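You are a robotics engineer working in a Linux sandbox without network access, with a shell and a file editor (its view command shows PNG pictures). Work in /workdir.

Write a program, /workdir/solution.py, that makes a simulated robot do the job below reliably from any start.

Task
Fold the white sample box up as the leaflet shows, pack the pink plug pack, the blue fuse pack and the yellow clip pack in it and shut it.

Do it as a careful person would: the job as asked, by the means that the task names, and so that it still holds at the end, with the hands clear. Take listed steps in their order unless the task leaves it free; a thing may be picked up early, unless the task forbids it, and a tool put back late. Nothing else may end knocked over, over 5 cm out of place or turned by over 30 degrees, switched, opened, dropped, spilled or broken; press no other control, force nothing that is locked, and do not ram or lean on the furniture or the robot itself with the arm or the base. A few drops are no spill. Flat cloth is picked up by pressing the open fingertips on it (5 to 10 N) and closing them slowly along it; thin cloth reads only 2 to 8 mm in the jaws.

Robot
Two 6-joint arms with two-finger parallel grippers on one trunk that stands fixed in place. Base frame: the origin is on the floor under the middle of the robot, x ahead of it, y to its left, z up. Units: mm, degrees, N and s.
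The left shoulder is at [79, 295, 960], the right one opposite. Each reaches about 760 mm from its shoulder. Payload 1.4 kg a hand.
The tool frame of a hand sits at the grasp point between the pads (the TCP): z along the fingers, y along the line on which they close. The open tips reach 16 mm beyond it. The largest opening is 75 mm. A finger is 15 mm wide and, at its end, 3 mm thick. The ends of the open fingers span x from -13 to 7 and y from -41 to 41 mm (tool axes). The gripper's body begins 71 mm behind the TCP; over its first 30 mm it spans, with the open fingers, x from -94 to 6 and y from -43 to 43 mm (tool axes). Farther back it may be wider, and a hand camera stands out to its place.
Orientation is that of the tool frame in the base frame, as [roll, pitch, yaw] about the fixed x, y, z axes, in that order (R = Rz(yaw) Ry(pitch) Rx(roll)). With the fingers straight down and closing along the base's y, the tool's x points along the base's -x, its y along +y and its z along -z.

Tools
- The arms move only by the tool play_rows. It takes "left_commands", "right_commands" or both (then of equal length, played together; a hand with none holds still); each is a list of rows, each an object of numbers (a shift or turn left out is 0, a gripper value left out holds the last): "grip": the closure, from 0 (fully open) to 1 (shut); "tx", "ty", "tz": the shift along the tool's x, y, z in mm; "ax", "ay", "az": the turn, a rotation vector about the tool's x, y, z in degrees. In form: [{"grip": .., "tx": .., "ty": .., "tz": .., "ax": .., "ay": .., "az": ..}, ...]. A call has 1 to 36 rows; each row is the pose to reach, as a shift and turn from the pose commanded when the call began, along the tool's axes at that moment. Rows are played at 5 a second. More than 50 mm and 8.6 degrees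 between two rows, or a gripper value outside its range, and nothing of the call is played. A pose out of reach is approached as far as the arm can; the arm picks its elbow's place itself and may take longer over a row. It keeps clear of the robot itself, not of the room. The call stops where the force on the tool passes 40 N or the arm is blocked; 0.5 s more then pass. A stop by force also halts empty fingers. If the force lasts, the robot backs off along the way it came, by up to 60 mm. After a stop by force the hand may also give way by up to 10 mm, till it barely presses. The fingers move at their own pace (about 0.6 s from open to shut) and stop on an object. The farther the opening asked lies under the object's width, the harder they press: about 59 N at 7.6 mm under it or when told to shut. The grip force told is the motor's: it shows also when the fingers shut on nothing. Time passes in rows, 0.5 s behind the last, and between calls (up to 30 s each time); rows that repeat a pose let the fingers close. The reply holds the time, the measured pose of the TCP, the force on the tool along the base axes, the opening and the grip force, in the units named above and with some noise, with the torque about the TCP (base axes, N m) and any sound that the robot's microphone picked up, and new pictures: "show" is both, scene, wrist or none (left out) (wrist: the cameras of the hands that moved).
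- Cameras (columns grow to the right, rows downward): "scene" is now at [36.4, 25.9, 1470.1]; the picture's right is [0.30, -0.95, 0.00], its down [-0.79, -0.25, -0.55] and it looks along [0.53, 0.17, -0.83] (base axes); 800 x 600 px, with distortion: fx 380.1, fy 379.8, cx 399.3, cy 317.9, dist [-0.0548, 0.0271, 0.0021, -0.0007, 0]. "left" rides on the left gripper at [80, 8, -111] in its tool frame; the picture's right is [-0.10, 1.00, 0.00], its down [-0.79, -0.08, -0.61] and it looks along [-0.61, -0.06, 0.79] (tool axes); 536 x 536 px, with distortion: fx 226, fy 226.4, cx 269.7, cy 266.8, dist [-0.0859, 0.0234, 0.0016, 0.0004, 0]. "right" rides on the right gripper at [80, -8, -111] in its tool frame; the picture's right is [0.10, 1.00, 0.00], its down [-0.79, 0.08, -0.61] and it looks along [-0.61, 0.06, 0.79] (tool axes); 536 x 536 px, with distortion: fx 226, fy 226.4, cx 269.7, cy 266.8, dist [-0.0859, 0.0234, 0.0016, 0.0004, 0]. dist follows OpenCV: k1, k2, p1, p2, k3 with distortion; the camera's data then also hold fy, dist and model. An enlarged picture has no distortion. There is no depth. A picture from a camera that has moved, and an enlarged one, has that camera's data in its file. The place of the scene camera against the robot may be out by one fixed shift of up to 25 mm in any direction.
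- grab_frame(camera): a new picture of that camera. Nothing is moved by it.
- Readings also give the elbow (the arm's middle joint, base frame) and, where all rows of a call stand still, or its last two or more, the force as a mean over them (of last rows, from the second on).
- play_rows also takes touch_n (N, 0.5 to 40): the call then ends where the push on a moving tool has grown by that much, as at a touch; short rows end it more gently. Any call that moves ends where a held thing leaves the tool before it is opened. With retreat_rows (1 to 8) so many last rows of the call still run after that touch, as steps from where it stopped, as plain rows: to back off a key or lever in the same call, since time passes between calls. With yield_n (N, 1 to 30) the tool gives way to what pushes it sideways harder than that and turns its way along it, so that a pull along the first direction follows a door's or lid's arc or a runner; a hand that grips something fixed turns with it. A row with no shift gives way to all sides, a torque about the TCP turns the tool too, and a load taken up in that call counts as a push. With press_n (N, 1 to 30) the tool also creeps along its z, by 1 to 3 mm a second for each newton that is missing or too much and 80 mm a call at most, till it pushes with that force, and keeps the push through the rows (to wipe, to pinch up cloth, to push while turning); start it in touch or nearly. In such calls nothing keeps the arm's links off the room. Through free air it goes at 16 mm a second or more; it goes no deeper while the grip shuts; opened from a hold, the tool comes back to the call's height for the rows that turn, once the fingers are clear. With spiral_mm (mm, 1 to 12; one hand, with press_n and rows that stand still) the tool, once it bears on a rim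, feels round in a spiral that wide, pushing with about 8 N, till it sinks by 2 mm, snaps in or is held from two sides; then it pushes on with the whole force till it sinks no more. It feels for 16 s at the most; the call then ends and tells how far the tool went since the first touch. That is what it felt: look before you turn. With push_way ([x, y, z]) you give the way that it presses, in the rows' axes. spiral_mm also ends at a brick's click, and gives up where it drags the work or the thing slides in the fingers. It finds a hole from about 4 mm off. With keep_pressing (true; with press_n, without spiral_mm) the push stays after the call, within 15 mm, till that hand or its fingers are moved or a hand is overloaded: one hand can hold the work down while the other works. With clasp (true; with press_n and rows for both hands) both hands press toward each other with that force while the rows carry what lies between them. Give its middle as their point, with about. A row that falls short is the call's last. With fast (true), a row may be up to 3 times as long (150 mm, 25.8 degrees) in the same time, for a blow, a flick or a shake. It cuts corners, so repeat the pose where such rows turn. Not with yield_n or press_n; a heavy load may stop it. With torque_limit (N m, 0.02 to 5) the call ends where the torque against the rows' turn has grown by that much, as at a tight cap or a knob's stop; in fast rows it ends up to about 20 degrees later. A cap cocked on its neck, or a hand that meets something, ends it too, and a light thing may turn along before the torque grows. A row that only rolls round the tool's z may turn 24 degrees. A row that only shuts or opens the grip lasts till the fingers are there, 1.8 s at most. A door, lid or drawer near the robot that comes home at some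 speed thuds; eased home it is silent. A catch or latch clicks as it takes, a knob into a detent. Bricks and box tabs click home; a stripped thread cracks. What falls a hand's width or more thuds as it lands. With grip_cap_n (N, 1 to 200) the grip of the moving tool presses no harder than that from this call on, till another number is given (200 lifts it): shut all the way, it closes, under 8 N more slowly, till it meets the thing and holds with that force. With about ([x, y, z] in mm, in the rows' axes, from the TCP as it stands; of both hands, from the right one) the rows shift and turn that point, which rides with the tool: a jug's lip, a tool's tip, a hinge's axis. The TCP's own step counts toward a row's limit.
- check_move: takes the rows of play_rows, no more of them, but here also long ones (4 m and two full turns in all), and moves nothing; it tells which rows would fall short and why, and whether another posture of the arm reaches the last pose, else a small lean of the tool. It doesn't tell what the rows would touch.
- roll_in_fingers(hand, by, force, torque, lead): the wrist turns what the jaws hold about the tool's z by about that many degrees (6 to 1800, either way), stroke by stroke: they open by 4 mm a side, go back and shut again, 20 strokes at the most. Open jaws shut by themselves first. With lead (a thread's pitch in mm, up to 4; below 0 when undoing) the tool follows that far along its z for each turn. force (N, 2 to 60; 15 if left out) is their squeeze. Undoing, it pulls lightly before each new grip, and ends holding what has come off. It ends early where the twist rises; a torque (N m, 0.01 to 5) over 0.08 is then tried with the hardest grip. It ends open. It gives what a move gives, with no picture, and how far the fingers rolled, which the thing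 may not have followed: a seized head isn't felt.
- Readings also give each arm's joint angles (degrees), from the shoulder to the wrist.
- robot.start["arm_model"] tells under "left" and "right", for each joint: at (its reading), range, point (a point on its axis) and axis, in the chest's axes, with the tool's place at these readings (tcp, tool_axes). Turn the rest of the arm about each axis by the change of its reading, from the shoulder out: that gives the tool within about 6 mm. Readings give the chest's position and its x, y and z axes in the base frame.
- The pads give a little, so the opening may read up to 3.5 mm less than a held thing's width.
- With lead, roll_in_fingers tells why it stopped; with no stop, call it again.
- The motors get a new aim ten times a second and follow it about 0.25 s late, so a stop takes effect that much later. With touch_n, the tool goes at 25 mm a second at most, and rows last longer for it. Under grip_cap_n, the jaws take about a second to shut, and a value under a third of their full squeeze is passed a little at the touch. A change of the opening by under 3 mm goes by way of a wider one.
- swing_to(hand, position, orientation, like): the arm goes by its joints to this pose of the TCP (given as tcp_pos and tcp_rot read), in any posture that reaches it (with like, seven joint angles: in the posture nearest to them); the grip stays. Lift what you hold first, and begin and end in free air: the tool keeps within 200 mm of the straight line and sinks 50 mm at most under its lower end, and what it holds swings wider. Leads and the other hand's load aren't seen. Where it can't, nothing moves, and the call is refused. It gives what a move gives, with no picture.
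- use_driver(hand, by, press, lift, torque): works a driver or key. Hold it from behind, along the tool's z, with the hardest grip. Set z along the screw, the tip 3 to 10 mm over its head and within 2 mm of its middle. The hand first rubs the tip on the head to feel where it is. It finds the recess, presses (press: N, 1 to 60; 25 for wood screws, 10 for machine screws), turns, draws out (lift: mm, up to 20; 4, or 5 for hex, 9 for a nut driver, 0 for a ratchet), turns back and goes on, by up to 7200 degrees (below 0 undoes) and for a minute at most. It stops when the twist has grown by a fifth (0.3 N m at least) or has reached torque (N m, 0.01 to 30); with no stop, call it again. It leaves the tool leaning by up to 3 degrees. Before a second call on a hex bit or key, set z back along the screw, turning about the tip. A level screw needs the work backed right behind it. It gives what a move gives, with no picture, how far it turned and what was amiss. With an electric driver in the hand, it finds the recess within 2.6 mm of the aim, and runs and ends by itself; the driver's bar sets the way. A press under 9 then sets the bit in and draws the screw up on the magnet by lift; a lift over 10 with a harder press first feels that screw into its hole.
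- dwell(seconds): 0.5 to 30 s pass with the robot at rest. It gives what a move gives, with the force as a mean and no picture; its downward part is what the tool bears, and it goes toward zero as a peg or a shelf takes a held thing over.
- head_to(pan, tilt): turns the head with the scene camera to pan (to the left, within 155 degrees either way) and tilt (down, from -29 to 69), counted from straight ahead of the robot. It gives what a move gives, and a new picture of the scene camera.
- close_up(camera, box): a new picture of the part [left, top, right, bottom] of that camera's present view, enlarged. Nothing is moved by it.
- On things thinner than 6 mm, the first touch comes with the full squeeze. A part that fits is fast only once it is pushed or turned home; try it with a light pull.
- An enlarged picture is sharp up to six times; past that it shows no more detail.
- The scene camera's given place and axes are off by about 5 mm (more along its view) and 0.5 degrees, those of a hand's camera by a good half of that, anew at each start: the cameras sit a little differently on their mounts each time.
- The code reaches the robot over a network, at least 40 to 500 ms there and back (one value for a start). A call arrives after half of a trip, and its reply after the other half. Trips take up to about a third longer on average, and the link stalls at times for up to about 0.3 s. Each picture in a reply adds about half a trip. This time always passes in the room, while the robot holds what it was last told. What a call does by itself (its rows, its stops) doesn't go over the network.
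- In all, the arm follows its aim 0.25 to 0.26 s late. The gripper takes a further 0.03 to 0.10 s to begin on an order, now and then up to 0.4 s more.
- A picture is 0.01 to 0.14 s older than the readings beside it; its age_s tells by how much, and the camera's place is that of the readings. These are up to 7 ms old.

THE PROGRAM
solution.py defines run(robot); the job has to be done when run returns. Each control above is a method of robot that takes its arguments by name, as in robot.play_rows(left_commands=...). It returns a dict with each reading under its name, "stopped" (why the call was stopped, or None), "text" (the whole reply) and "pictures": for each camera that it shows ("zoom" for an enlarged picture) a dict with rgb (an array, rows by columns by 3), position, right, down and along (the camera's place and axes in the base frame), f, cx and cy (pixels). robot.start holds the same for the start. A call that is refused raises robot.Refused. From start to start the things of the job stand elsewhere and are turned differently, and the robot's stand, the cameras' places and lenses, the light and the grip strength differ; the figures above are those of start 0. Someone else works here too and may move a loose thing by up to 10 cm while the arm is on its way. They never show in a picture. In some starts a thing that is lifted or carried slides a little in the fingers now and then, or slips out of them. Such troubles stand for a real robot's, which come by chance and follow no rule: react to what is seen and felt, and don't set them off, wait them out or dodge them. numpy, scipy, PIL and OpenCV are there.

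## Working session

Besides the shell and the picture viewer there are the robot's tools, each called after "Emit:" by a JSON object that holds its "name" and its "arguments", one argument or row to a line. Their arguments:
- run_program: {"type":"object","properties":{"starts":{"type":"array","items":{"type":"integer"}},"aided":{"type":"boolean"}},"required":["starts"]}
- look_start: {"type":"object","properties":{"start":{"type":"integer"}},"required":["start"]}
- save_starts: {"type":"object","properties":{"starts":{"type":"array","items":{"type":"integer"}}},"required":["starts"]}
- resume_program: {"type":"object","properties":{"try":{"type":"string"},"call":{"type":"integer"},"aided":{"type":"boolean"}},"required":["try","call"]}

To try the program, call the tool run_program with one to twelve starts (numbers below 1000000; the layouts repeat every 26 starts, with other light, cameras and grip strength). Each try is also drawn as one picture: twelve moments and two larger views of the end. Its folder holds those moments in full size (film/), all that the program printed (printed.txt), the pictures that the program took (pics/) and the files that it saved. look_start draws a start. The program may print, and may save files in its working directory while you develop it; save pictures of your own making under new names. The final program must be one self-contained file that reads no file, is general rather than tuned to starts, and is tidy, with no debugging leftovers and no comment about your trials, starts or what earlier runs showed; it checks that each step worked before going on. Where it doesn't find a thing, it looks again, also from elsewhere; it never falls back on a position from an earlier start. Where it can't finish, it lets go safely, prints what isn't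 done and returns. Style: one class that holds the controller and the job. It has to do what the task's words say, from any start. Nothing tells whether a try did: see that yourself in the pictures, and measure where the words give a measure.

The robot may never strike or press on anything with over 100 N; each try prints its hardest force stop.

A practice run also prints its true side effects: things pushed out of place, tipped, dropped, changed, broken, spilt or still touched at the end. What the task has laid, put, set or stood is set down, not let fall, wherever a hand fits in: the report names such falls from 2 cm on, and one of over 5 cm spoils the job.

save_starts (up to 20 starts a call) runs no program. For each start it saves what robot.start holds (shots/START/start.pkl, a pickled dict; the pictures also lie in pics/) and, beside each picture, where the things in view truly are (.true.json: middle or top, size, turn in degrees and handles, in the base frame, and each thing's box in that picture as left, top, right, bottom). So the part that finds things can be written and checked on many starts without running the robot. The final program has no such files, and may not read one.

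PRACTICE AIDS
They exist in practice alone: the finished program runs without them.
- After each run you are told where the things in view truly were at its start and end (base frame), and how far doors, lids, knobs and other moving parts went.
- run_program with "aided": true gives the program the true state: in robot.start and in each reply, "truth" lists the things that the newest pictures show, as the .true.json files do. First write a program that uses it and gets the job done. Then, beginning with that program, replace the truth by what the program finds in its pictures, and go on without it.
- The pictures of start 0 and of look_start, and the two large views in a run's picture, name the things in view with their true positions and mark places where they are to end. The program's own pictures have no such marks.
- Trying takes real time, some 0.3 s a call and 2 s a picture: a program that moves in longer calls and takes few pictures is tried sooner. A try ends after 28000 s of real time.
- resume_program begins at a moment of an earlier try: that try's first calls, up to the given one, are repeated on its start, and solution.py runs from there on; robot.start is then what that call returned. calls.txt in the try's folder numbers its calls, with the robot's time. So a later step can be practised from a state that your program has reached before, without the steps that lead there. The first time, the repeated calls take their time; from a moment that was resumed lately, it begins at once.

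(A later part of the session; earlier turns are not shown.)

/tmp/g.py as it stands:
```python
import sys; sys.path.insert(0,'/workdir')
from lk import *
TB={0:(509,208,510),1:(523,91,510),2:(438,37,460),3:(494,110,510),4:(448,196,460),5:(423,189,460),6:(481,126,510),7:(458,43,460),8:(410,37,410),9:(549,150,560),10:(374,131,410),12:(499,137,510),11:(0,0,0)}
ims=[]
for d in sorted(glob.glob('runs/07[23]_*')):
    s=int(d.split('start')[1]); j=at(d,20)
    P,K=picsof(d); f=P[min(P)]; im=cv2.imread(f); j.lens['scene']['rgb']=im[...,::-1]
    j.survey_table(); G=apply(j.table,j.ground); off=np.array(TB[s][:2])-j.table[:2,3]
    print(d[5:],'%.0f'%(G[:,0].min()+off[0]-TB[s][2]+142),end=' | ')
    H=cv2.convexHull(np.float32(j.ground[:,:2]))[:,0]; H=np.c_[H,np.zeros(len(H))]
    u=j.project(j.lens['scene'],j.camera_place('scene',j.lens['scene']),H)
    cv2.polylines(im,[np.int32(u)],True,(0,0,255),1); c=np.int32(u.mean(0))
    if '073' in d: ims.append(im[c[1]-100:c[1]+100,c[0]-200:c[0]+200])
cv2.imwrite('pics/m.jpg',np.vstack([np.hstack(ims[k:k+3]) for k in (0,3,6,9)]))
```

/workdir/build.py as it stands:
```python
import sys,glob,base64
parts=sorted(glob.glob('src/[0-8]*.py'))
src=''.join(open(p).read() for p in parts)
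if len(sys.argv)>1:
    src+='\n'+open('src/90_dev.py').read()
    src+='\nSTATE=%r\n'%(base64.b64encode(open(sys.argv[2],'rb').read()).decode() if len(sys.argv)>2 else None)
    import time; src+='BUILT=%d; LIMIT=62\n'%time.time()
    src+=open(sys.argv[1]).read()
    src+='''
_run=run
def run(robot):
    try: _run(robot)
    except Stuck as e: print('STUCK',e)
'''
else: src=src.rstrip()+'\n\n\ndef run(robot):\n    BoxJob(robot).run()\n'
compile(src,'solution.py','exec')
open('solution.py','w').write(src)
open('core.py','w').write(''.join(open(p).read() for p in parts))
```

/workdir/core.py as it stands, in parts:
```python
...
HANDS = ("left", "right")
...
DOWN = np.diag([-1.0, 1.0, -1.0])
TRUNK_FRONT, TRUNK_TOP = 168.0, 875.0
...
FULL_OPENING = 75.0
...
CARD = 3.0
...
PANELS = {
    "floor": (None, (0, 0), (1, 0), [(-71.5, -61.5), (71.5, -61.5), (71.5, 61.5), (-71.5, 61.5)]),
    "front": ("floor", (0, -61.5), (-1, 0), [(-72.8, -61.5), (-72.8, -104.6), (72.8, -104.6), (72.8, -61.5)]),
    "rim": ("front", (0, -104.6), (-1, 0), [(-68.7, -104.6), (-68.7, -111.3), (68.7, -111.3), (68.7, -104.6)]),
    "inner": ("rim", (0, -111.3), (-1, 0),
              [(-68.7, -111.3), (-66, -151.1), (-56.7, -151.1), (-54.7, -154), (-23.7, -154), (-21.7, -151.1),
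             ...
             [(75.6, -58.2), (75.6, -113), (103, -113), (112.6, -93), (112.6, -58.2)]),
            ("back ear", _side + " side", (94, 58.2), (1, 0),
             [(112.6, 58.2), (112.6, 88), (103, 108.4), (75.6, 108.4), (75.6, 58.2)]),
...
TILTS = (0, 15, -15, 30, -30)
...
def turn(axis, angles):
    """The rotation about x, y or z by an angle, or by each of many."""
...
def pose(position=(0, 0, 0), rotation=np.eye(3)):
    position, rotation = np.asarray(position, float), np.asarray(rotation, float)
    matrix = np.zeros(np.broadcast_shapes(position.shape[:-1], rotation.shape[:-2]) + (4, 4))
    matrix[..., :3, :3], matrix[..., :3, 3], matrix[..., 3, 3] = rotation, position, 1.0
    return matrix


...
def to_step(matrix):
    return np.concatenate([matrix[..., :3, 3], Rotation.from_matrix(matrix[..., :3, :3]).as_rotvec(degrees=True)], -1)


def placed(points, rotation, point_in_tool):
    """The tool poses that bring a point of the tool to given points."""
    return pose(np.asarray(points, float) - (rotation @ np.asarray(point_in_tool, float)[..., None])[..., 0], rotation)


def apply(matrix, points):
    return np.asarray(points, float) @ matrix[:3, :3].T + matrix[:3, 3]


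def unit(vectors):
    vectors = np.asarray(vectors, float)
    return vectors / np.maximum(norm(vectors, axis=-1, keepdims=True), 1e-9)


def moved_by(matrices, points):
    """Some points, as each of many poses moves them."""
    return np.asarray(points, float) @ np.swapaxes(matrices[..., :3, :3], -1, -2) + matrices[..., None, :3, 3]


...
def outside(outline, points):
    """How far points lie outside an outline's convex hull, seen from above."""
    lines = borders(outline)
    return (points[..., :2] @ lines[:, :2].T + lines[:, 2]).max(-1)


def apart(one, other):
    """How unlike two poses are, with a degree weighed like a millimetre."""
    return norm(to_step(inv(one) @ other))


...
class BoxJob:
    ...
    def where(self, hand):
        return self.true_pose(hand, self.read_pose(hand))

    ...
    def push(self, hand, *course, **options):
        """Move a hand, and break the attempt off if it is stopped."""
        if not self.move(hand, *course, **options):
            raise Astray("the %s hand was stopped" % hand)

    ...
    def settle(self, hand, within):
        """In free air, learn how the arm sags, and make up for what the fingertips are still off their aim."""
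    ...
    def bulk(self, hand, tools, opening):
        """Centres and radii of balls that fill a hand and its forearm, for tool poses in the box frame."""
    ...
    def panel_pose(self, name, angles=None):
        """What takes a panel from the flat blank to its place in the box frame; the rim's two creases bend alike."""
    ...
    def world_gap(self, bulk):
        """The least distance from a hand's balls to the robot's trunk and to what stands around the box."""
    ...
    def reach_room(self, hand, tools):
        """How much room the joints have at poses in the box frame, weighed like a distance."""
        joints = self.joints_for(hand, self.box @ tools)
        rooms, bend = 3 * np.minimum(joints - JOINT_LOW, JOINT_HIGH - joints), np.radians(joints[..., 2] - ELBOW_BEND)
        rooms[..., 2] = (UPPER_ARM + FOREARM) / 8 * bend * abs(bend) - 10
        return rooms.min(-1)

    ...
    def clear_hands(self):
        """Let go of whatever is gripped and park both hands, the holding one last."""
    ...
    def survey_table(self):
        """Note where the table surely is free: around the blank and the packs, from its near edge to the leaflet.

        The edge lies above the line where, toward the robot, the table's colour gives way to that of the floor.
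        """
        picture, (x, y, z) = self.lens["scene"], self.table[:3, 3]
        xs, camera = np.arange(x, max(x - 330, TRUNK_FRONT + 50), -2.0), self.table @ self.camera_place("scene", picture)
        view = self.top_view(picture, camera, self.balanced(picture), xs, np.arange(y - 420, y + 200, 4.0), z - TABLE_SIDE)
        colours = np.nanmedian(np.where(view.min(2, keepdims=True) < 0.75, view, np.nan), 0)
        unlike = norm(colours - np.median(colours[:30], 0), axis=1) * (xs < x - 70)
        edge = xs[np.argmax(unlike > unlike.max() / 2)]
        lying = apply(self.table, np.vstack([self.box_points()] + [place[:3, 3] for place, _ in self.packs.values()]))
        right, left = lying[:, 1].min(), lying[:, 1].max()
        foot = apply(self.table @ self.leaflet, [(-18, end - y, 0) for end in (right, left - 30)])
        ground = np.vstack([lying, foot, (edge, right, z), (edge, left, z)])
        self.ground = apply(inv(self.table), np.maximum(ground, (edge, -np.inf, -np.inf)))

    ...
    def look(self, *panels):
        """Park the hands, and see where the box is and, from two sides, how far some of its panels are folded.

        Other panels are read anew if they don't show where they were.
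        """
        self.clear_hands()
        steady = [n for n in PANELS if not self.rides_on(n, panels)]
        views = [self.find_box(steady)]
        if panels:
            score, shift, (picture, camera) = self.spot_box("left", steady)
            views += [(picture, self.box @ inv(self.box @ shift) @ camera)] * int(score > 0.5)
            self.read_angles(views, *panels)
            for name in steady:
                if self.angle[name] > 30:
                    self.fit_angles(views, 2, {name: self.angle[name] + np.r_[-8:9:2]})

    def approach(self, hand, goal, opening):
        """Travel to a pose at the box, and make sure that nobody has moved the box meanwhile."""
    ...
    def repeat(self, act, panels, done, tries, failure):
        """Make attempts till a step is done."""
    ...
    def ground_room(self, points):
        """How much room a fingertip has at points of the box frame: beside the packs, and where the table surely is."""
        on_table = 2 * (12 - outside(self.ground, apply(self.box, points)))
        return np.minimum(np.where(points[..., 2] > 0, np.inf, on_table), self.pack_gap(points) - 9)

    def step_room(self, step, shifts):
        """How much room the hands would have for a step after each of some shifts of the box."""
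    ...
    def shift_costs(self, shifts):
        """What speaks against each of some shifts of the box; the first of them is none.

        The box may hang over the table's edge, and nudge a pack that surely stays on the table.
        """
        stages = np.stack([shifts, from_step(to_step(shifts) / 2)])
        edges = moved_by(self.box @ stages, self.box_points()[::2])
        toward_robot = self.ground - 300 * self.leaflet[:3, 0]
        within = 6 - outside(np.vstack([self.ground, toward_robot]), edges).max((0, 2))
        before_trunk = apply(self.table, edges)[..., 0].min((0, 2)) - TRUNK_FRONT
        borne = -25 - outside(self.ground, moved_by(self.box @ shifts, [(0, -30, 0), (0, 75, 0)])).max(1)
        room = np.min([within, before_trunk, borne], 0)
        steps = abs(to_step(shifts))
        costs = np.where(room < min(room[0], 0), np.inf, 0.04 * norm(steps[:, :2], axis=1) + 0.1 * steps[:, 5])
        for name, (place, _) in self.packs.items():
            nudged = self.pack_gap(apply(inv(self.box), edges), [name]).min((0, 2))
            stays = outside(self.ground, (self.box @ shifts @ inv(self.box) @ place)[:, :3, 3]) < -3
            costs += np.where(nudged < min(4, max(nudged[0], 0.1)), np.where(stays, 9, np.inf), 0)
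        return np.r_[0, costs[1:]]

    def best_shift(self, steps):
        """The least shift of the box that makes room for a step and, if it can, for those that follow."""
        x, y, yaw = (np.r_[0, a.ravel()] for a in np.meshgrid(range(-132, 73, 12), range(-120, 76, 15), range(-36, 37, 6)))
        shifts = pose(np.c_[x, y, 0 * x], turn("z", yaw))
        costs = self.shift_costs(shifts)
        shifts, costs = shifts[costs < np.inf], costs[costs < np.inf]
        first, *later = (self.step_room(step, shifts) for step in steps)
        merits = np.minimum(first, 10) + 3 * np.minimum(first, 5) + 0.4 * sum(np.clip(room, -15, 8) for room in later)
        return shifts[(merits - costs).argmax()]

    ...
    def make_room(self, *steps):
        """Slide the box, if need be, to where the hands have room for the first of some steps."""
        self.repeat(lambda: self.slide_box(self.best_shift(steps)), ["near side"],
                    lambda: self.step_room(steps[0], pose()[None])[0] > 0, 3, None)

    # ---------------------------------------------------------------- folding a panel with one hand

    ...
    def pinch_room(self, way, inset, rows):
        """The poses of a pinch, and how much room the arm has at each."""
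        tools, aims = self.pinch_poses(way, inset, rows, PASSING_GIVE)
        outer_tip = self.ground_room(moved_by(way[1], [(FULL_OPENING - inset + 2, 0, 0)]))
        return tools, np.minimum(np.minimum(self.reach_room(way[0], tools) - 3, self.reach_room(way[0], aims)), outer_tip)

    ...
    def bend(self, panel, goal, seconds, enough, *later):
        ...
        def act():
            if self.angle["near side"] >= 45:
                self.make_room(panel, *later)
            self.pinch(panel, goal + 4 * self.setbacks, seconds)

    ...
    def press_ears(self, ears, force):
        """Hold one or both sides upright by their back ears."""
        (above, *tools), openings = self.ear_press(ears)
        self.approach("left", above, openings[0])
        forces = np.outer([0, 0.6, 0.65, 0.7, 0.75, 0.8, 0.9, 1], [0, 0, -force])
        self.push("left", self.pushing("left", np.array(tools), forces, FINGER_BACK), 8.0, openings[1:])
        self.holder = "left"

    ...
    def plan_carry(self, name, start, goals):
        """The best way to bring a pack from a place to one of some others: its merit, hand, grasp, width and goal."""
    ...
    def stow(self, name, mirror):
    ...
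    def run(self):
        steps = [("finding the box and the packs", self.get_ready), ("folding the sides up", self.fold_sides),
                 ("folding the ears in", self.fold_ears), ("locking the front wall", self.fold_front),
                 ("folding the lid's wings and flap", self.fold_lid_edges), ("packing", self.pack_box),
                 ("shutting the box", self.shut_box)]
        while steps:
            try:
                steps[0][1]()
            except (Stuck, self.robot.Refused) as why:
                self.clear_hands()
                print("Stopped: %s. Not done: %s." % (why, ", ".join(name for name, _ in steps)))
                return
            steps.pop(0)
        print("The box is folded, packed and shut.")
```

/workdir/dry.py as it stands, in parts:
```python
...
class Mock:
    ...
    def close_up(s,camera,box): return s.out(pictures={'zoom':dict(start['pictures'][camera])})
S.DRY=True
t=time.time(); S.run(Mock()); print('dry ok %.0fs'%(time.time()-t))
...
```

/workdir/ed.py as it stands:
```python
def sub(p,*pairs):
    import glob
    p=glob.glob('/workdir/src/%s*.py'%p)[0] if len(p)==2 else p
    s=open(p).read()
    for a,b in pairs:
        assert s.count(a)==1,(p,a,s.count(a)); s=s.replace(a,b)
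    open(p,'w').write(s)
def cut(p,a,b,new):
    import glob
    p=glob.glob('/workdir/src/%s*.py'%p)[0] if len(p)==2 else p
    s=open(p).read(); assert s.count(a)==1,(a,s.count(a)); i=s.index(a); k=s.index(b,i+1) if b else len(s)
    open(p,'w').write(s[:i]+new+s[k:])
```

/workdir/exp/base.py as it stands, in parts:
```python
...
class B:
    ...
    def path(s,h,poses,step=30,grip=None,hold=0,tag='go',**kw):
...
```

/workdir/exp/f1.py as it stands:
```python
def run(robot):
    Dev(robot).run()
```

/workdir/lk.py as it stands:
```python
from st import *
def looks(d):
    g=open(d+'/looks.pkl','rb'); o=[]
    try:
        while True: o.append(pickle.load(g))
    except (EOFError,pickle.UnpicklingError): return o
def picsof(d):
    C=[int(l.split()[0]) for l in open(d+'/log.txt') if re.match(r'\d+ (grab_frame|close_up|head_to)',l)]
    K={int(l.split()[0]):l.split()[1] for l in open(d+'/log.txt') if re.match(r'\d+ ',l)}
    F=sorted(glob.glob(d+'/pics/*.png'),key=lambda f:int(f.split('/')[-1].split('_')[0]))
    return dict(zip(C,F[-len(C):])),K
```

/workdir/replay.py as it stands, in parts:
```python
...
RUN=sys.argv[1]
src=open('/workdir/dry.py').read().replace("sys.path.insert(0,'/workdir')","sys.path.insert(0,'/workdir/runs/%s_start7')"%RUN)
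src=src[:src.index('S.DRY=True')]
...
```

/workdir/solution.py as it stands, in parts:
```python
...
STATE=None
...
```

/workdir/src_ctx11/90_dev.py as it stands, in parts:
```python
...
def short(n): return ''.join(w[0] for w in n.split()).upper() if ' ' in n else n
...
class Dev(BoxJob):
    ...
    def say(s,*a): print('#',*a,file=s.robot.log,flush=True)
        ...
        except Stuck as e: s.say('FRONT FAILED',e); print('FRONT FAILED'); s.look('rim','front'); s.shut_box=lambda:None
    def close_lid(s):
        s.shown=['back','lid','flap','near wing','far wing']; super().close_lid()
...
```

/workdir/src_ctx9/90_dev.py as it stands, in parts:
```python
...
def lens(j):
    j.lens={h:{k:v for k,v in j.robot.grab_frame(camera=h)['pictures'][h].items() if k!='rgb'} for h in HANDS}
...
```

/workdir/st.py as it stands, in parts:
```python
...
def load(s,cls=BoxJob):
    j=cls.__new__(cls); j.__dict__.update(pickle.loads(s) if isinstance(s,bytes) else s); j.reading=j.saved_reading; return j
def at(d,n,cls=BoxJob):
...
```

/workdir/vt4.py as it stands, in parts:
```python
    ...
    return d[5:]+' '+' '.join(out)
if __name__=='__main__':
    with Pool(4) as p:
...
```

```bash
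cd /workdir; cat > /tmp/e.py <<'E'
import sys; sys.path.insert(0,'/workdir')
from ed import *
sub('20',("""        colours = np.nanmedian(np.where(view.min(2, keepdims=True) < 0.75, view, np.nan), 0)
        unlike = norm(colours - np.median(colours[:30], 0), axis=1) * (xs < x - 70)
        edge = xs[np.argmax(unlike > unlike.max() / 2)]
""","""        hues = np.median(unit(view), 0)
        unlike = norm(hues - hues[0], axis=1)
        edge = xs[np.cumsum(unlike - unlike.max() / 2).argmin()]
"""),("the table's colour gives","the table's hue gives"))
E
python3 /tmp/e.py; python3 /tmp/g.py
cat > dry2.py <<'E'
# planning dry run from the calibrated state of each layout
import os,sys,pickle,base64,numpy as np,time,glob,io,contextlib,traceback
sys.path.insert(0,'/workdir')
src=open('/workdir/dry.py').read().split('S.DRY=True')[0]; exec(src)
S.DRY=True; S.LIMIT=9999
def first_state(s):
    d=[d for d in sorted(glob.glob(f'/workdir/runs/07[23]_start{s}'))][-1]; g=open(d+'/looks.pkl','rb'); o=None
    while True:
        l=pickle.load(g)
        if l['panels']: break
        o=l
    f=sorted(glob.glob(d+'/pics/*_scene.png'),key=lambda f:int(f.split('/')[-1].split('_')[0]))
    f=[p for p in f if int(p.split('/')[-1].split('_')[0])>0][0]
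    return o['state'],cv2.imread(f)[...,::-1]
class Plan(Dev):
    out=[]
    def read_angles(s,views,n,*o):
        a=s.angle
        if s.did!=n: return
        s.did=None
        if 'side' in n: a[n]=33 if a[n]<20 else 66 if a[n]<50 else 78
        elif ' ear' in n: a[n]=88; a[o[0]]=66
        elif 'wing' in n: a[n]=40 if a[n]<20 else 90
        elif n=='flap': a[n]=58
        elif n=='rim' and a[n]<5: a[n]=12
    did=None
    def pinch(s,p,*a): super().pinch(p,*a); s.did=p
    def sweep_ear(s,p): super().sweep_ear(p); s.did=p
    def roll_front(s): super().roll_front(); s.clicks=2
    def right_side(s,p):
        s.press_ears([p.replace('side','back ear')],8); s.angle[p]=80; s.clear_hands()
    def slide_box(s,shift):
        super().slide_box(shift); s.out.append('SLIDE%s'%to_step(shift)[[0,1,5]].round().astype(int).tolist())
    def make_room(s,*st):
        r=s.step_room(st[0],pose()[None])[0]; s.out.append('%s%.0f'%(short(st[0]),r)); super().make_room(*st)
        if r<=0: s.out.append('>%.0f'%s.step_room(st[0],pose()[None])[0])
    def plan_pinch(s,*a):
        top,way=super().plan_pinch(*a)
        if top<26 or way[3]: s.out.append('(%s top%d %s)'%(short(a[0]),top,way and way[0][0]+str(way[3])))
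        return top,way
    def plan_stow(s,name,mirror):
        p=super().plan_stow(name,mirror); s.out.append('%s%.0f%s'%(name[0],s.plan_carry(name,inv(s.box)@s.packs[name][0],p[-1][None])[0],p[0][0])); return p
    def straddle_way(s,*a):
        w=super().straddle_way(*a); s.out.append('tilt%d'%w[3]); return w
def one(k):
    global STATE
    st,im=first_state(k); STATE=base64.b64encode(st).decode(); os.makedirs(f'/tmp/dry/{k}',exist_ok=True); os.chdir(f'/tmp/dry/{k}'); os.system('rm -f *')
    j=Plan(Mock(),STATE); j.out=[]; j.lens['scene']['rgb']=im; j.survey_table(); t=time.time(); o=io.StringIO()
    for h in HANDS: j.sag[h]*=0
    with contextlib.redirect_stdout(o):
        j.get_ready=lambda:None
        try: j.run()
        except Exception: print(traceback.format_exc()[-500:])
    P=j.table@j.box; out=[a for a,b in zip(j.out,[0]+j.out) if a!=b]
    return '%d: '%k+' '.join(out)+' || end %s edge%+.0f %.0fs sim%.0f '%(to_step(P)[[0,1,5]].round(),P[0,3]-apply(j.table,j.ground)[:,0].min(),time.time()-t,j.robot.r.t)+' / '.join(dict.fromkeys(o.getvalue().replace('The box is folded, packed and shut.','').split('\n')))[:300]
if __name__=='__main__':
    from multiprocessing import Pool
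    with Pool(2) as p:
        for r in p.imap(one,[int(a) for a in sys.argv[1:]] or range(13)): print(r,flush=True)
E
sed -i 's#rm -f /tmp/dry/\*#rm -rf /tmp/dry/*#' b; python3 build.py exp/f1.py; OMP_NUM_THREADS=1 OPENBLAS_NUM_THREADS=1 timeout 560 python3 dry2.py
```

```text
072_start0 3 | 072_start1 7 | 072_start10 4 | 072_start11 12 | 072_start12 5 | 072_start3 4 | 072_start4 4 | 072_start5 3 | 072_start6 3 | 072_start7 2 | 072_start8 4 | 072_start9 3 | 073_start0 3 | 073_start1 7 | 073_start10 4 | 073_start12 5 | 073_start2 6 | 073_start3 4 | 073_start4 4 | 073_start5 3 | 073_start6 3 | 073_start7 2 | 073_start8 4 | 073_start9 3 | 0: (NS top30 l-15) NS43 (NS top22 l0) FS-11 SLIDE[-36, -105, 0] >20 FS20 FBE57 NBE51 FFE39 NFE37 rim19 (rim top30 l15) front14 tilt8 front14 tilt8 NW52 FW39 flap172 lid-7 SLIDE[0, -30, 0] >22 p3l b-5l y3l tilt24 tilt-32 || end [416. 100. -24.] edge+50 22s sim877 
1: (NS top30 l30) (NS top26 l30) NS14 (NS top30 l30) FS-6 SLIDE[-24, 0, 0] >18 (FS top30 l-15) FS18 (FS top30 l-15) FS18 FBE48 NBE49 FFE-8 SLIDE[-24, 15, 0] >12 NFE43 rim40 (rim top30 l30) front17 tilt28 front17 tilt28 NW-32 SLIDE[12, -15, -6] >20 NW20 FW14 flap25 lid8 p-1l b1l y2r tilt32 tilt-8 || end [487.  79.   0.] edge+111 33s sim908 
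2: (NS top30 l15) NS26 (NS top30 l30) FS39 (FS top30 l-15) FS39 (FS top30 l-15) FS39 (FS top30 l-15) FBE54 NBE57 FFE16 NFE43 rim33 (rim top30 r15) front15 tilt8 front15 tilt8 NW-17 SLIDE[0, 0, -6] >14 NW14 FW61 flap24 lid96 p10r b4r y8r tilt12 tilt-8 || end [434.  38.   4.] edge+113 28s sim844 
3: (NS top30 l15) NS38 (NS top30 l15) FS48 (FS top30 l-15) FS48 (FS top30 l-15) FS48 (FS top30 l-15) FBE55 NBE65 FFE-12 SLIDE[-24, 15, 0] >12 NFE43 rim27 (rim top30 r30) front23 tilt28 front23 tilt28 NW-100 SLIDE[24, -30, -12] >18 NW18 FW38 flap55 lid11 p14r p-0l b8l y-3r tilt32 tilt-8 || end [492.  95.   8.] edge+126 57s sim906 
4: NS66 FS86 FBE55 NBE65 FFE-11 SLIDE[-36, 0, 0] >16 NFE42 rim22 (rim top30 l15) front13 tilt32 front13 tilt32 NW-91 SLIDE[12, -45, -12] >14 NW14 FW80 flap123 lid10 p7l b-0l y9l tilt32 tilt-8 || end [453. 147.   4.] edge+115 30s sim857 
5: NS7 FS95 FBE55 NBE44 FFE14 NFE38 rim56 (rim top30 l15) front10 tilt32 front10 tilt32 NW-51 SLIDE[12, -45, -6] >20 NW20 FW74 flap112 lid12 p10l b-6r y7l tilt32 tilt-8 || end [429. 135.   6.] edge+122 26s sim833 
6: NS21 (NS top22 l0) FS4 (FS top30 r30) FS4 (FS top30 r30) FS4 FBE40 NBE63 FFE38 NFE40 rim9 (rim top30 l15) front-8 SLIDE[12, 0, 6] >11 tilt32 front11 tilt32 NW23 (NW top22 l0) FW-6 SLIDE[-24, -15, 0] >17 FW17 flap40 lid14 p1l b1r y8l tilt32 tilt-24 || end [455. 112. -15.] edge+94 25s sim878 
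7: (NS top30 l15) (NS top30 r-30) NS49 (NS top30 l30) FS20 (FS top30 r30) FS20 (FS top30 l-15) FS20 FBE41 NBE54 FFE29 NFE46 rim43 (rim top30 r15) front22 tilt8 front22 tilt8 NW14 (NW top22 l0) FW11 flap10 lid87 p8l b-3r y9r tilt8 tilt-8 || end [463.  39.  -5.] edge+137 17s sim868 
8: NS61 (NS top30 l15) FS73 FBE30 NBE58 FFE37 NFE44 rim45 (rim top30 l15) front37 tilt8 front37 tilt8 NW38 FW34 flap10 lid90 p2r b4l y-0r tilt8 tilt-12 || end [415.  44. -18.] edge+137 16s sim841 
9: (NS top30 l15) (NS top30 l30) NS20 (NS top30 l30) FS18 (FS top30 l-30) FS18 (FS top30 l-30) FS18 (FS top30 l-15) FBE43 NBE54 FFE-71 SLIDE[-84, -15, 0] >7 NFE43 rim22 (rim top30 r30) front16 tilt20 front16 tilt20 NW-193 SLIDE[48, -60, -18] >20 (NW top30 l15) NW20 (NW top22 l0) FW3 (FW top30 l-15) FW3 flap134 lid-1 SLIDE[-24, 0, 0] >19 p6l b-6r y3r tilt32 tilt-8 || end [514.  66.   8.] edge+103 27s sim940 
10: (NS top-99 l0) || end [363. 131.  -7.] edge+101 2s sim0 Broke an attempt off: the box's near side is out of reach / Stopped: the box's near side would not fold up. Not done: folding the sides up, folding the ears in, locking the front wall, folding the lid's wings and flap, packing, shutting the box. / 
11: NS64 FS104 FBE55 NBE37 FFE-3 SLIDE[-24, 0, 0] >17 NFE37 rim44 (rim top30 l15) front21 tilt24 front21 tilt24 NW-44 SLIDE[0, 0, -12] >17 NW17 FW103 flap29 lid23 p10l b-1l y8l tilt28 tilt-8 || end [376. 175.   0.] edge+106 32s sim849 
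12: (NS top30 l15) NS30 (NS top26 l15) FS3 (FS top30 l-15) FS3 FBE41 NBE63 FFE7 NFE38 rim31 (rim top30 l15) front-5 SLIDE[-12, -15, 12] >16 tilt32 front16 tilt32 NW-31 SLIDE[0, -30, -6] >11 NW11 FW44 flap112 lid17 p10l b2l y-4l tilt32 tilt-8 || end [503.  98.   7.] edge+120 25s sim925 
```

```bash
cd /workdir; cat > /tmp/e.py <<'E'
import sys; sys.path.insert(0,'/workdir')
from ed import *
sub('35',("on_table = 2 * (12 - outside(","on_table = 2 * (-4 - outside("),
("borne = -25 -","borne = -35 -"),
("""        room = np.min([within, before_trunk, borne], 0)
        steps = abs(to_step(shifts))
        costs = np.where(room < min(room[0], 0), np.inf, 0.04""","""        rooms, steps = np.transpose([within, before_trunk, borne]), abs(to_step(shifts))
        costs = np.where((rooms < np.minimum(rooms[0], 0)).any(1), np.inf, 0.04"""),
("[:, :3, 3]) < -3","[:, :3, 3]) < -22"))
sub('40',("""        outer_tip = self.ground_room(moved_by(way[1], [(FULL_OPENING - inset + 2, 0, 0)]))
        return tools, np.minimum(np.minimum(self.reach_room(way[0], tools) - 3, self.reach_room(way[0], aims)), outer_tip)""",
"""        tips = self.ground_room(moved_by(way[1], [(-inset, 0, 0), (FULL_OPENING - inset + 2, 0, 1)])).min(-1, keepdims=True)
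        return tools, np.minimum(np.minimum(self.reach_room(way[0], tools) - 3, self.reach_room(way[0], aims)), tips)"""))
E
python3 /tmp/e.py; for s in 2 6 4; do grep -B3 -A1 'stopped' runs/073_start$s/log.txt | cut -c1-210 | grep -v glance | head -24; echo; done; sed -n '/^143 /,/^161 /p' runs/073_start10/log.txt | cut -c1-260
```

```text
77 grab_frame None [] ['taken'] 
78 play_rows 185.9 [([-0.2, -0.4, 22.6], 74.4), ([0.2, -0.5, 0.7], 75.0)] [] 
79 play_rows 187.5 [([-1.1, -1.0, 2.5], 66.8), ([-0.4, 0.8, 0.3], 75.0)] ['stopped in row 5 (left hand): the force on the tool passed its limit at 40 N (the readings are from after the stop); the commanded pose
# 79   ASTRAY Astray the left hand was stopped
80 swing_to 188.9 [([0.6, 0.5, -0.8], 67.8), ([-0.3, -0.7, -0.4], 75.0)] [] 
--
96 grab_frame None [] ['taken'] 
97 play_rows 227.5 [([-1.8, 0.4, 20.9], 74.8), ([0.1, 0.2, 0.5], 75.0)] [] 
98 play_rows 228.8 [([-1.8, 0.6, 4.3], 66.2), ([-0.6, 0.4, 0.5], 75.0)] ['stopped in row 4 (left hand): the force on the tool passed its limit at 40 N (the readings are from after the stop); the commanded pose 
# 98   ASTRAY Astray the left hand was stopped
99 play_rows 230.2 [([-1.9, -0.3, 1.4], 74.8), ([0.6, -0.9, -0.2], 75.0)] [] 
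--
138 grab_frame None [] ['taken'] 
139 play_rows 322.8 [([3.3, 0.8, 23.7], 74.8), ([0.5, -1.5, -0.6], 75.0)] [] 
140 play_rows 329.7 [([0.1, 0.3, 0.1], 49.4), ([0.0, -0.2, 0.7], 75.0)] ['stopped in row 32 (left hand): the force on the tool passed its limit at 40 N (the readings are from after the stop); the commanded pose
# 140   ASTRAY Astray the left hand was stopped
141 swing_to 330.6 [([0.5, -0.2, -0.8], 38.6), ([0.4, -0.2, 0.7], 75.0)] [] 

42 grab_frame None [] ['taken'] 
43 play_rows 102.5 [([-3.7, 1.7, 20.7], 74.7), ([1.1, -0.6, -0.6], 75.1)] [] 
44 play_rows 106.3 [([-1.1, 0.2, 1.3], 55.5), ([0.0, -1.3, 0.1], 75.1)] ['stopped in row 16 (left hand): the force on the tool passed its limit at 45 N (the readings are from after the stop); the commanded pose
# 44   ASTRAY Astray the left hand was stopped
45 swing_to 107.1 [([3.2, -0.7, -1.0], 58.5), ([0.0, 0.4, -0.5], 75.1)] [] 
--
51 grab_frame None [] ['taken'] 
52 play_rows 122.3 [([-0.7, -0.5, 18.5], 74.4), ([0.2, -0.2, 0.0], 75.1)] [] 
53 play_rows 126.9 [([1.1, -0.8, -0.4], 38.5), ([0.8, 1.1, 0.9], 75.1)] ['stopped in row 21 (left hand): the force on the tool passed its limit at 40 N (the readings are from after the stop); the commanded pose
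# 53   ASTRAY Astray the left hand was stopped
54 swing_to 127.7 [([3.2, -1.9, -0.9], 38.5), ([0.8, 0.7, -0.5], 75.1)] [] 
--
60 grab_frame None [] ['taken'] 
61 play_rows 143.2 [([-2.6, 1.8, 18.4], 75.1), ([-0.2, 0.7, -0.9], 75.1)] [] 
62 play_rows 146.5 [([3.9, -1.2, 1.9], 42.2), ([-0.2, -0.1, 0.4], 75.1)] ['stopped in row 14 (left hand): the force on the tool passed its limit at 43 N (the readings are from after the stop); the commanded pos
# 62   ASTRAY Astray the left hand was stopped
63 swing_to 147.3 [([3.8, -1.6, -1.3], 41.8), ([0.1, -0.6, 0.3], 75.1)] [] 

60 grab_frame None [] ['taken'] 
61 play_rows 166.4 [([-2.2, -3.0, 21.0], 75.0), ([0.3, -0.1, -1.1], 75.0)] [] 
62 play_rows 167.7 [([0.0, 0.6, 0.9], 70.4), ([0.0, 1.2, 0.4], 75.0)] ['stopped in row 2 (left hand): the force on the tool passed its limit at 40 N (the readings are from after the stop); the commanded pose is
# 62   ASTRAY Astray the left hand was stopped
63 swing_to 168.8 [([-0.3, 0.7, -2.1], 71.6), ([0.2, -0.2, -0.1], 75.0)] [] 

143 play_rows 407.7 [([0.1, -0.3, 1.6], 34.1), ([1.0, -0.4, 0.1], 0.0)] [] 
144 grab_frame None [] ['taken'] 
# 144   glance 0.88 [-1.6  0.6 -0.2]
145 play_rows 409.9 [([0.0, -0.5, 0.6], 34.1), ([1.4, -0.3, 0.9], 0.0)] [] 
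146 play_rows 412.6 [([0.0, 0.9, 0.1], 2.2), ([0.5, -0.6, 0.5], 0.0)] [] 
147 play_rows 415.2 [([2.7, 2.5, 0.9], 2.2), ([0.5, -0.8, 1.4], 0.0)] ["left hand out of reach, approached as far as the arm can: row 9 (row 9: the arm would meet the robot's body; short by 4.0 mm and 0.0 degrees)"] 
148 play_rows 416.1 [([3.3, 2.2, 0.0], 34.4), ([0.0, 0.6, 0.3], 0.0)] ["left hand out of reach, approached as far as the arm can: row 1 (row 1: the arm would meet the robot's body; short by 12.0 mm and 1.0 degrees)"] 
149 swing_to 417.2 [([-0.9, 1.0, -0.6], 34.4), ([-0.6, 0.0, 0.0], 0.0)] [] 
150 play_rows 421.4 [([-0.3, -1.0, -2.1], 34.4), ([0.3, -0.6, 1.1], 0.0)] [] 
151 close_up None [] [] 
152 close_up None [] [] 
# 152   glance 0.67 [0.7 0.9 0. ]
153 grab_frame None [] ['taken'] 
# 153 LOOK t421/546/51 0.91 0.67 c0.59 [-40.1 -28.7   0.6] NS=62 
#   slide [-24. -30.   0.]
154 play_rows 431.8 [([0.1, 0.0, 0.4], 34.4), ([0.2, 0.6, -0.4], 0.0)] ["left hand out of reach, approached as far as the arm can: row 19 (row 19: the arm would meet the robot's body; short by 24.0 mm and 0.0 degrees)"] 
155 grab_frame None [] ['taken'] 
# 155   glance 0.89 [-1.   0.7 -0.1]
156 play_rows 433.3 [([0.3, 0.8, 0.2], 34.4), ([0.4, 0.2, 0.6], 0.0)] ["left hand out of reach, approached as far as the arm can: row 1 (row 1: the arm would meet the robot's body; short by 10.0 mm and 0.0 degrees)"] 
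157 play_rows 436.3 [([-0.6, 1.1, 0.2], 0.0), ([0.5, 1.0, 0.6], 0.0)] [] 
158 play_rows 437.8 [([0.5, -0.1, 1.6], 0.0), ([1.6, -0.4, 0.1], 0.0)] ["left hand out of reach, approached as far as the arm can: row 4 (row 4: the arm would meet the robot's body; short by 9.0 mm and 0.0 degrees)"] 
159 play_rows 439.3 [([0.8, 2.7, 1.6], 33.8), ([0.9, 0.6, -0.6], 0.0)] ["left hand out of reach, approached as far as the arm can: row 1 (row 1: the arm would meet the robot's body; short by 13.0 mm and 0.0 degrees)"] 
160 swing_to 440.2 [([0.9, 0.6, -0.3], 34.1), ([0.3, 0.7, -0.1], 0.0)] [] 
161 play_rows 444.6 [([-0.9, -1.2, -0.9], 34.1), ([1.0, 0.4, 0.7], 0.0)] [] 
```

```bash
cd /workdir; cat > /tmp/e.py <<'E'
import sys; sys.path.insert(0,'/workdir')
from ed import *
cut('35',"        return shifts[(merits - costs).argmax()]","    def make_room(",
'''        best = np.argsort(costs - merits)[:12]
        return shifts[max(best, key=lambda k: merits[k] - costs[k] + (k > 0) * 2 * min(self.side_grip(shifts[k])[0], 0))]

    def side_grip(self, shift):
        """The best way to hold a side from above through a shift: its merit, hand and pose."""
        plans = []
        for side, hand, y, flip, tilt in product(("near side", "far side"), HANDS, (0, 20, -20), (1, -1), TILTS):
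            sign = np.sign(PANELS[side][1][0])
            grasp = placed(apply(self.panel_pose(side), (101 * sign, y, CARD / 2)), turn("y", sign * (90 - self.angle[side]))
                           @ turn("x", tilt) @ turn("z", 90 * flip) @ DOWN, (0, 0, 8))
            ends = np.array([grasp @ pose([0, 0, -35]), grasp, shift @ grasp, shift @ grasp @ pose([0, 0, -50])])
            if self.angle[side] >= 45:
                room = min(self.reach_room(hand, ends).min(), self.world_gap(self.bulk(hand, ends, 30)).min(), 20)
                plans.append((room - 0.2 * abs(tilt) - 0.1 * abs(y) + 3 * (hand == "left") - 2 * sign, hand, grasp))
        return max(plans, key=lambda p: p[0])

    def slide_box(self, shift):
        """Take the box by a side and slide it over the table."""
        if apart(shift, pose()) > 1:
            _, hand, grasp = self.side_grip(shift)
            self.approach(hand, grasp @ pose([0, 0, -35]), 34)
            self.push(hand, [grasp], 10.0)
            self.push(hand, [], opening=0, rest=4, grip_cap_n=30)
            self.push(hand, [pose([0, 0, 2]) @ shift @ grasp], 6.0, rest=1)
            self.box = self.box @ shift
            self.settle(hand, 4)
            self.push(hand, [grasp] * 4 + [grasp @ pose([0, 0, -50])], 15.0, 34)

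''')
sub('35',("""        self.repeat(lambda: self.slide_box(self.best_shift(steps)), ["near side"],
                    lambda: self.step_room(steps[0], pose()[None])[0] > 0, 3, None)""",
"""        self.repeat(lambda: self.slide_box(self.best_shift(steps)), [],
                    lambda: self.angle["near side"] < 45 or self.step_room(steps[0], pose()[None])[0] > 0, 3, None)"""),
("""        \"\"\"Slide the box, if need be, to where the hands have room for the first of some steps.\"\"\"
""","""        \"\"\"Slide the box, if need be, to where the hands have room for the first of some steps.\"\"\"
        setbacks = self.setbacks
"""),("> 0, 3, None)\n","> 0, 3, None)\n        self.setbacks = setbacks\n"))
sub('40',("""            if self.angle["near side"] >= 45:
                self.make_room(panel, *later)""","""            self.make_room(panel, *later)"""))
sub('25',("Other panels are read anew if they don't show where they were.","The other raised panels may have crept a little, so they are read anew as well."))
E
python3 /tmp/e.py; cat > /tmp/g2.py <<'E'
import sys; sys.path.insert(0,'/workdir')
from lk import *
for d in sorted(glob.glob('runs/07[0-3]_*')):
  for l in open(d+'/log.txt'):
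    if "robot's body" in l and l[0]!='#':
        n=int(l.split()[0]); j=at(d,n); h='left' if 'left hand out' in l else 'right'
        t=inv(j.box)@j.where(h); c,r=j.bulk(h,t,30); b=apply(inv(j.arm_base[h])@j.box,c); k=(b[:,0]-r+np.maximum(b[:,2]-TRUNK_TOP,0)).argmin()
        print(d[5:],n,h[0],'%.0f'%j.world_gap((c,r)),b[k].round(),r[k],end=' | ')
E
python3 /tmp/g2.py | cut -c1-1500
```

```text
Traceback (most recent call last):
  File "/tmp/g2.py", line 8, in <module>
    print(d[5:],n,h[0],'%.0f'%j.world_gap((c,r)),b[k].round(),r[k],end=' | ')
                              ~~~~~~~~~~~^^^^^^^
  File "/workdir/core.py", line 506, in world_gap
    behind = -apply(inv(self.leaflet @ pose(rotation=turn("y", LEAFLET_LEAN))), centres)[..., 0]
                        ^^^^^^^^^^^^
AttributeError: 'BoxJob' object has no attribute 'leaflet'
```

```bash
cd /workdir; sed -i 's/07\[0-3\]/07[2-3]/' /tmp/g2.py; python3 /tmp/g2.py | cut -c1-1300
```

```text
073_start10 147 l -17 [191.  45. 850.] 17.0 | 073_start10 148 l -17 [191.  43. 850.] 17.0 | 073_start10 154 l -10 [187.  48. 873.] 11.825 | 073_start10 156 l -11 [188.  48. 871.] 11.825 | 073_start10 158 l -12 [172.  45. 882.] 17.0 | 073_start10 159 l -12 [178.  43. 885.] 17.0 | 073_start10 165 l -10 [185.  47. 876.] 11.825 | 073_start10 167 l -10 [185.  47. 874.] 11.825 | 073_start10 169 l -12 [170.  46. 882.] 17.0 | 073_start10 170 l -12 [177.  44. 886.] 17.0 | 073_start10 179 l -10 [185.  46. 876.] 11.825 | 073_start10 181 l -10 [185.  47. 875.] 11.825 | 073_start10 183 l -12 [167.  38. 882.] 17.0 | 073_start10 184 l -12 [177.  35. 886.] 17.0 | 073_start5 169 l -22 [175. 156. 841.] 17.0 | 073_start5 178 l -13 [168. 104. 874.] 11.825 | 073_start5 180 l -13 [166.  94. 877.] 11.825 | 073_start5 182 l -17 [158.  73. 874.] 11.825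 | 073_start5 183 l -17 [163.  72. 876.] 11.825 | 073_start5 190 l -17 [177. 215. 879.] 17.0 | 073_start5 195 l -17 [176. 190. 877.] 17.0 | 073_start5 196 l -17 [176. 190. 874.] 17.0 | 073_start5 198 l -17 [175. 190. 874.] 17.0 | 073_start5 199 l -17 [175. 190. 874.] 17.0 | 073_start5 207 l -17 [176. 214. 879.] 17.0 | 073_start5 209 l -17 [176. 214. 878.] 17.0 | 073_start5 211 l -17 [172. 194. 876.] 17.0 | 073_start5 212 l -17 [172. 194. 876.] 17.0 | 073_st
```

```bash
cd /workdir; sed -i "s/if top<26 or way\[3\]:/if top<26:/" dry2.py; python3 build.py exp/f1.py; OMP_NUM_THREADS=1 OPENBLAS_NUM_THREADS=1 timeout 560 python3 dry2.py
```

```text
0: NS43 (NS top22 l0) FS-11 SLIDE[-36, -105, 0] >20 FS20 FBE57 NBE51 FFE39 NFE37 rim46 front14 tilt8 front14 tilt8 NW52 FW39 flap172 lid-7 SLIDE[0, 0, 12] >10 p3l b-5l y3l tilt32 tilt-20 || end [428. 128. -12.] edge+62 25s sim872 
1: NS14 FS-6 SLIDE[-24, 0, 0] >18 FS18 FBE48 NBE49 FFE-8 SLIDE[-24, 15, 0] >12 NFE43 rim40 front17 tilt28 front17 tilt28 NW53 FW54 flap114 lid11 p-1l b1l y2r tilt32 tilt-8 || end [473.  93.   6.] edge+98 28s sim896 
2: NS75 FS39 FBE54 NBE57 FFE16 NFE43 rim33 front15 tilt8 front15 tilt8 NW71 FW90 flap125 lid98 p10r b4r y8r tilt12 tilt-8 || end [434.  38.  10.] edge+113 20s sim813 
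3: NS85 FS48 FBE55 NBE65 FFE-12 SLIDE[-24, 15, 0] >12 NFE43 rim27 front23 tilt28 front23 tilt28 NW13 FW125 flap118 lid22 p1r b3l y3r tilt32 tilt-8 || end [459. 115.  20.] edge+94 28s sim850 
4: NS101 FS86 FBE55 NBE65 FFE-11 SLIDE[-36, 0, 0] >16 NFE42 rim22 front13 tilt32 front13 tilt32 NW25 FW125 flap147 lid-2 SLIDE[-12, -15, 0] >17 p7l b-0l y9l tilt32 tilt-8 || end [422. 170.  16.] edge+83 25s sim857 
5: NS111 FS95 FBE55 NBE44 FFE14 NFE38 rim56 front10 tilt32 front10 tilt32 NW68 FW106 flap124 lid-6 SLIDE[-12, -15, 0] >13 p10l b-6r y7l tilt32 tilt-8 || end [399. 160.  12.] edge+93 19s sim834 
6: NS32 (NS top22 l0) FS4 FBE40 NBE63 FFE38 NFE40 rim9 front-8 SLIDE[12, 0, 6] >11 tilt32 front11 tilt32 NW23 (NW top22 l0) FW-6 SLIDE[-24, -15, 0] >17 FW17 flap150 lid14 p1l b1r y8l tilt32 tilt-24 || end [455. 112. -15.] edge+94 23s sim885 
7: NS55 FS20 FBE41 NBE54 FFE29 NFE46 rim43 front22 tilt8 front22 tilt8 NW14 (NW top22 l0) FW11 flap132 lid87 p8l b-3r y9r tilt8 tilt-8 || end [463.  39.  -5.] edge+137 16s sim868 
8: NS119 FS85 FBE30 NBE58 FFE37 NFE44 rim45 front37 tilt8 front37 tilt8 NW38 FW34 flap132 lid90 p2r b4l y-0r tilt8 tilt-12 || end [415.  44. -18.] edge+137 16s sim841 
9: NS54 FS18 FBE43 NBE54 FFE-71 SLIDE[-72, -30, 0] SLIDE[0, 15, -6] >7 NFE43 rim11 front14 tilt24 front14 tilt24 NW-37 SLIDE[12, 0, -6] >16 NW16 FW74 flap140 lid8 p6l b-6r y-2r tilt32 tilt-8 || end [490. 111.  14.] edge+80 28s sim893 
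10: NS80 FS79 FBE55 NBE34 FFE41 NFE14 rim41 front20 tilt8 front20 tilt8 NW56 FW88 flap132 lid53 p10l b3r y7l tilt12 tilt-8 || end [363. 131.  -7.] edge+101 16s sim804 
11: NS108 FS104 FBE55 NBE37 FFE-3 SLIDE[-24, 0, 0] >17 NFE37 rim44 front21 tilt24 front21 tilt24 NW75 FW124 flap143 lid33 p10l b-1l y8l tilt28 tilt-8 || end [376. 175.  12.] edge+106 22s sim832 
12: NS52 FS3 FBE41 NBE63 FFE7 NFE38 rim31 front-5 SLIDE[-12, -15, 12] >16 tilt32 front16 tilt32 NW73 FW74 flap155 lid3 p10l b2l y-4l tilt32 tilt-8 || end [496. 128.  13.] edge+113 21s sim902 
```

```bash
cd /workdir; cat > /tmp/e.py <<'E'
import sys; sys.path.insert(0,'/workdir')
from ed import *
sub('90',("    def close_lid(s):","""    def stow(s,*a):
        try: super().stow(*a)
        except Stuck as e: s.say('PACK FAILED',e); print('PACK FAILED')
    def bend(s,n,*a):
        try: super().bend(n,*a)
        except Stuck as e:
            if 'side' in n or 'rim' in n: raise
            s.say('BEND FAILED',e); print('BEND FAILED',n)
    def close_lid(s):"""))
E
python3 /tmp/e.py; cat > exp/f1.py <<'E'
def run(robot):
    try: Dev(robot).run()
    except Exception:
        import traceback; t=traceback.format_exc(); open('crash.txt','w').write(t); print('CRASH',t[-200:])
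E
./b f1 - - | tail -3
```

```text
The box is folded, packed and shut.
dry ok 22s
```

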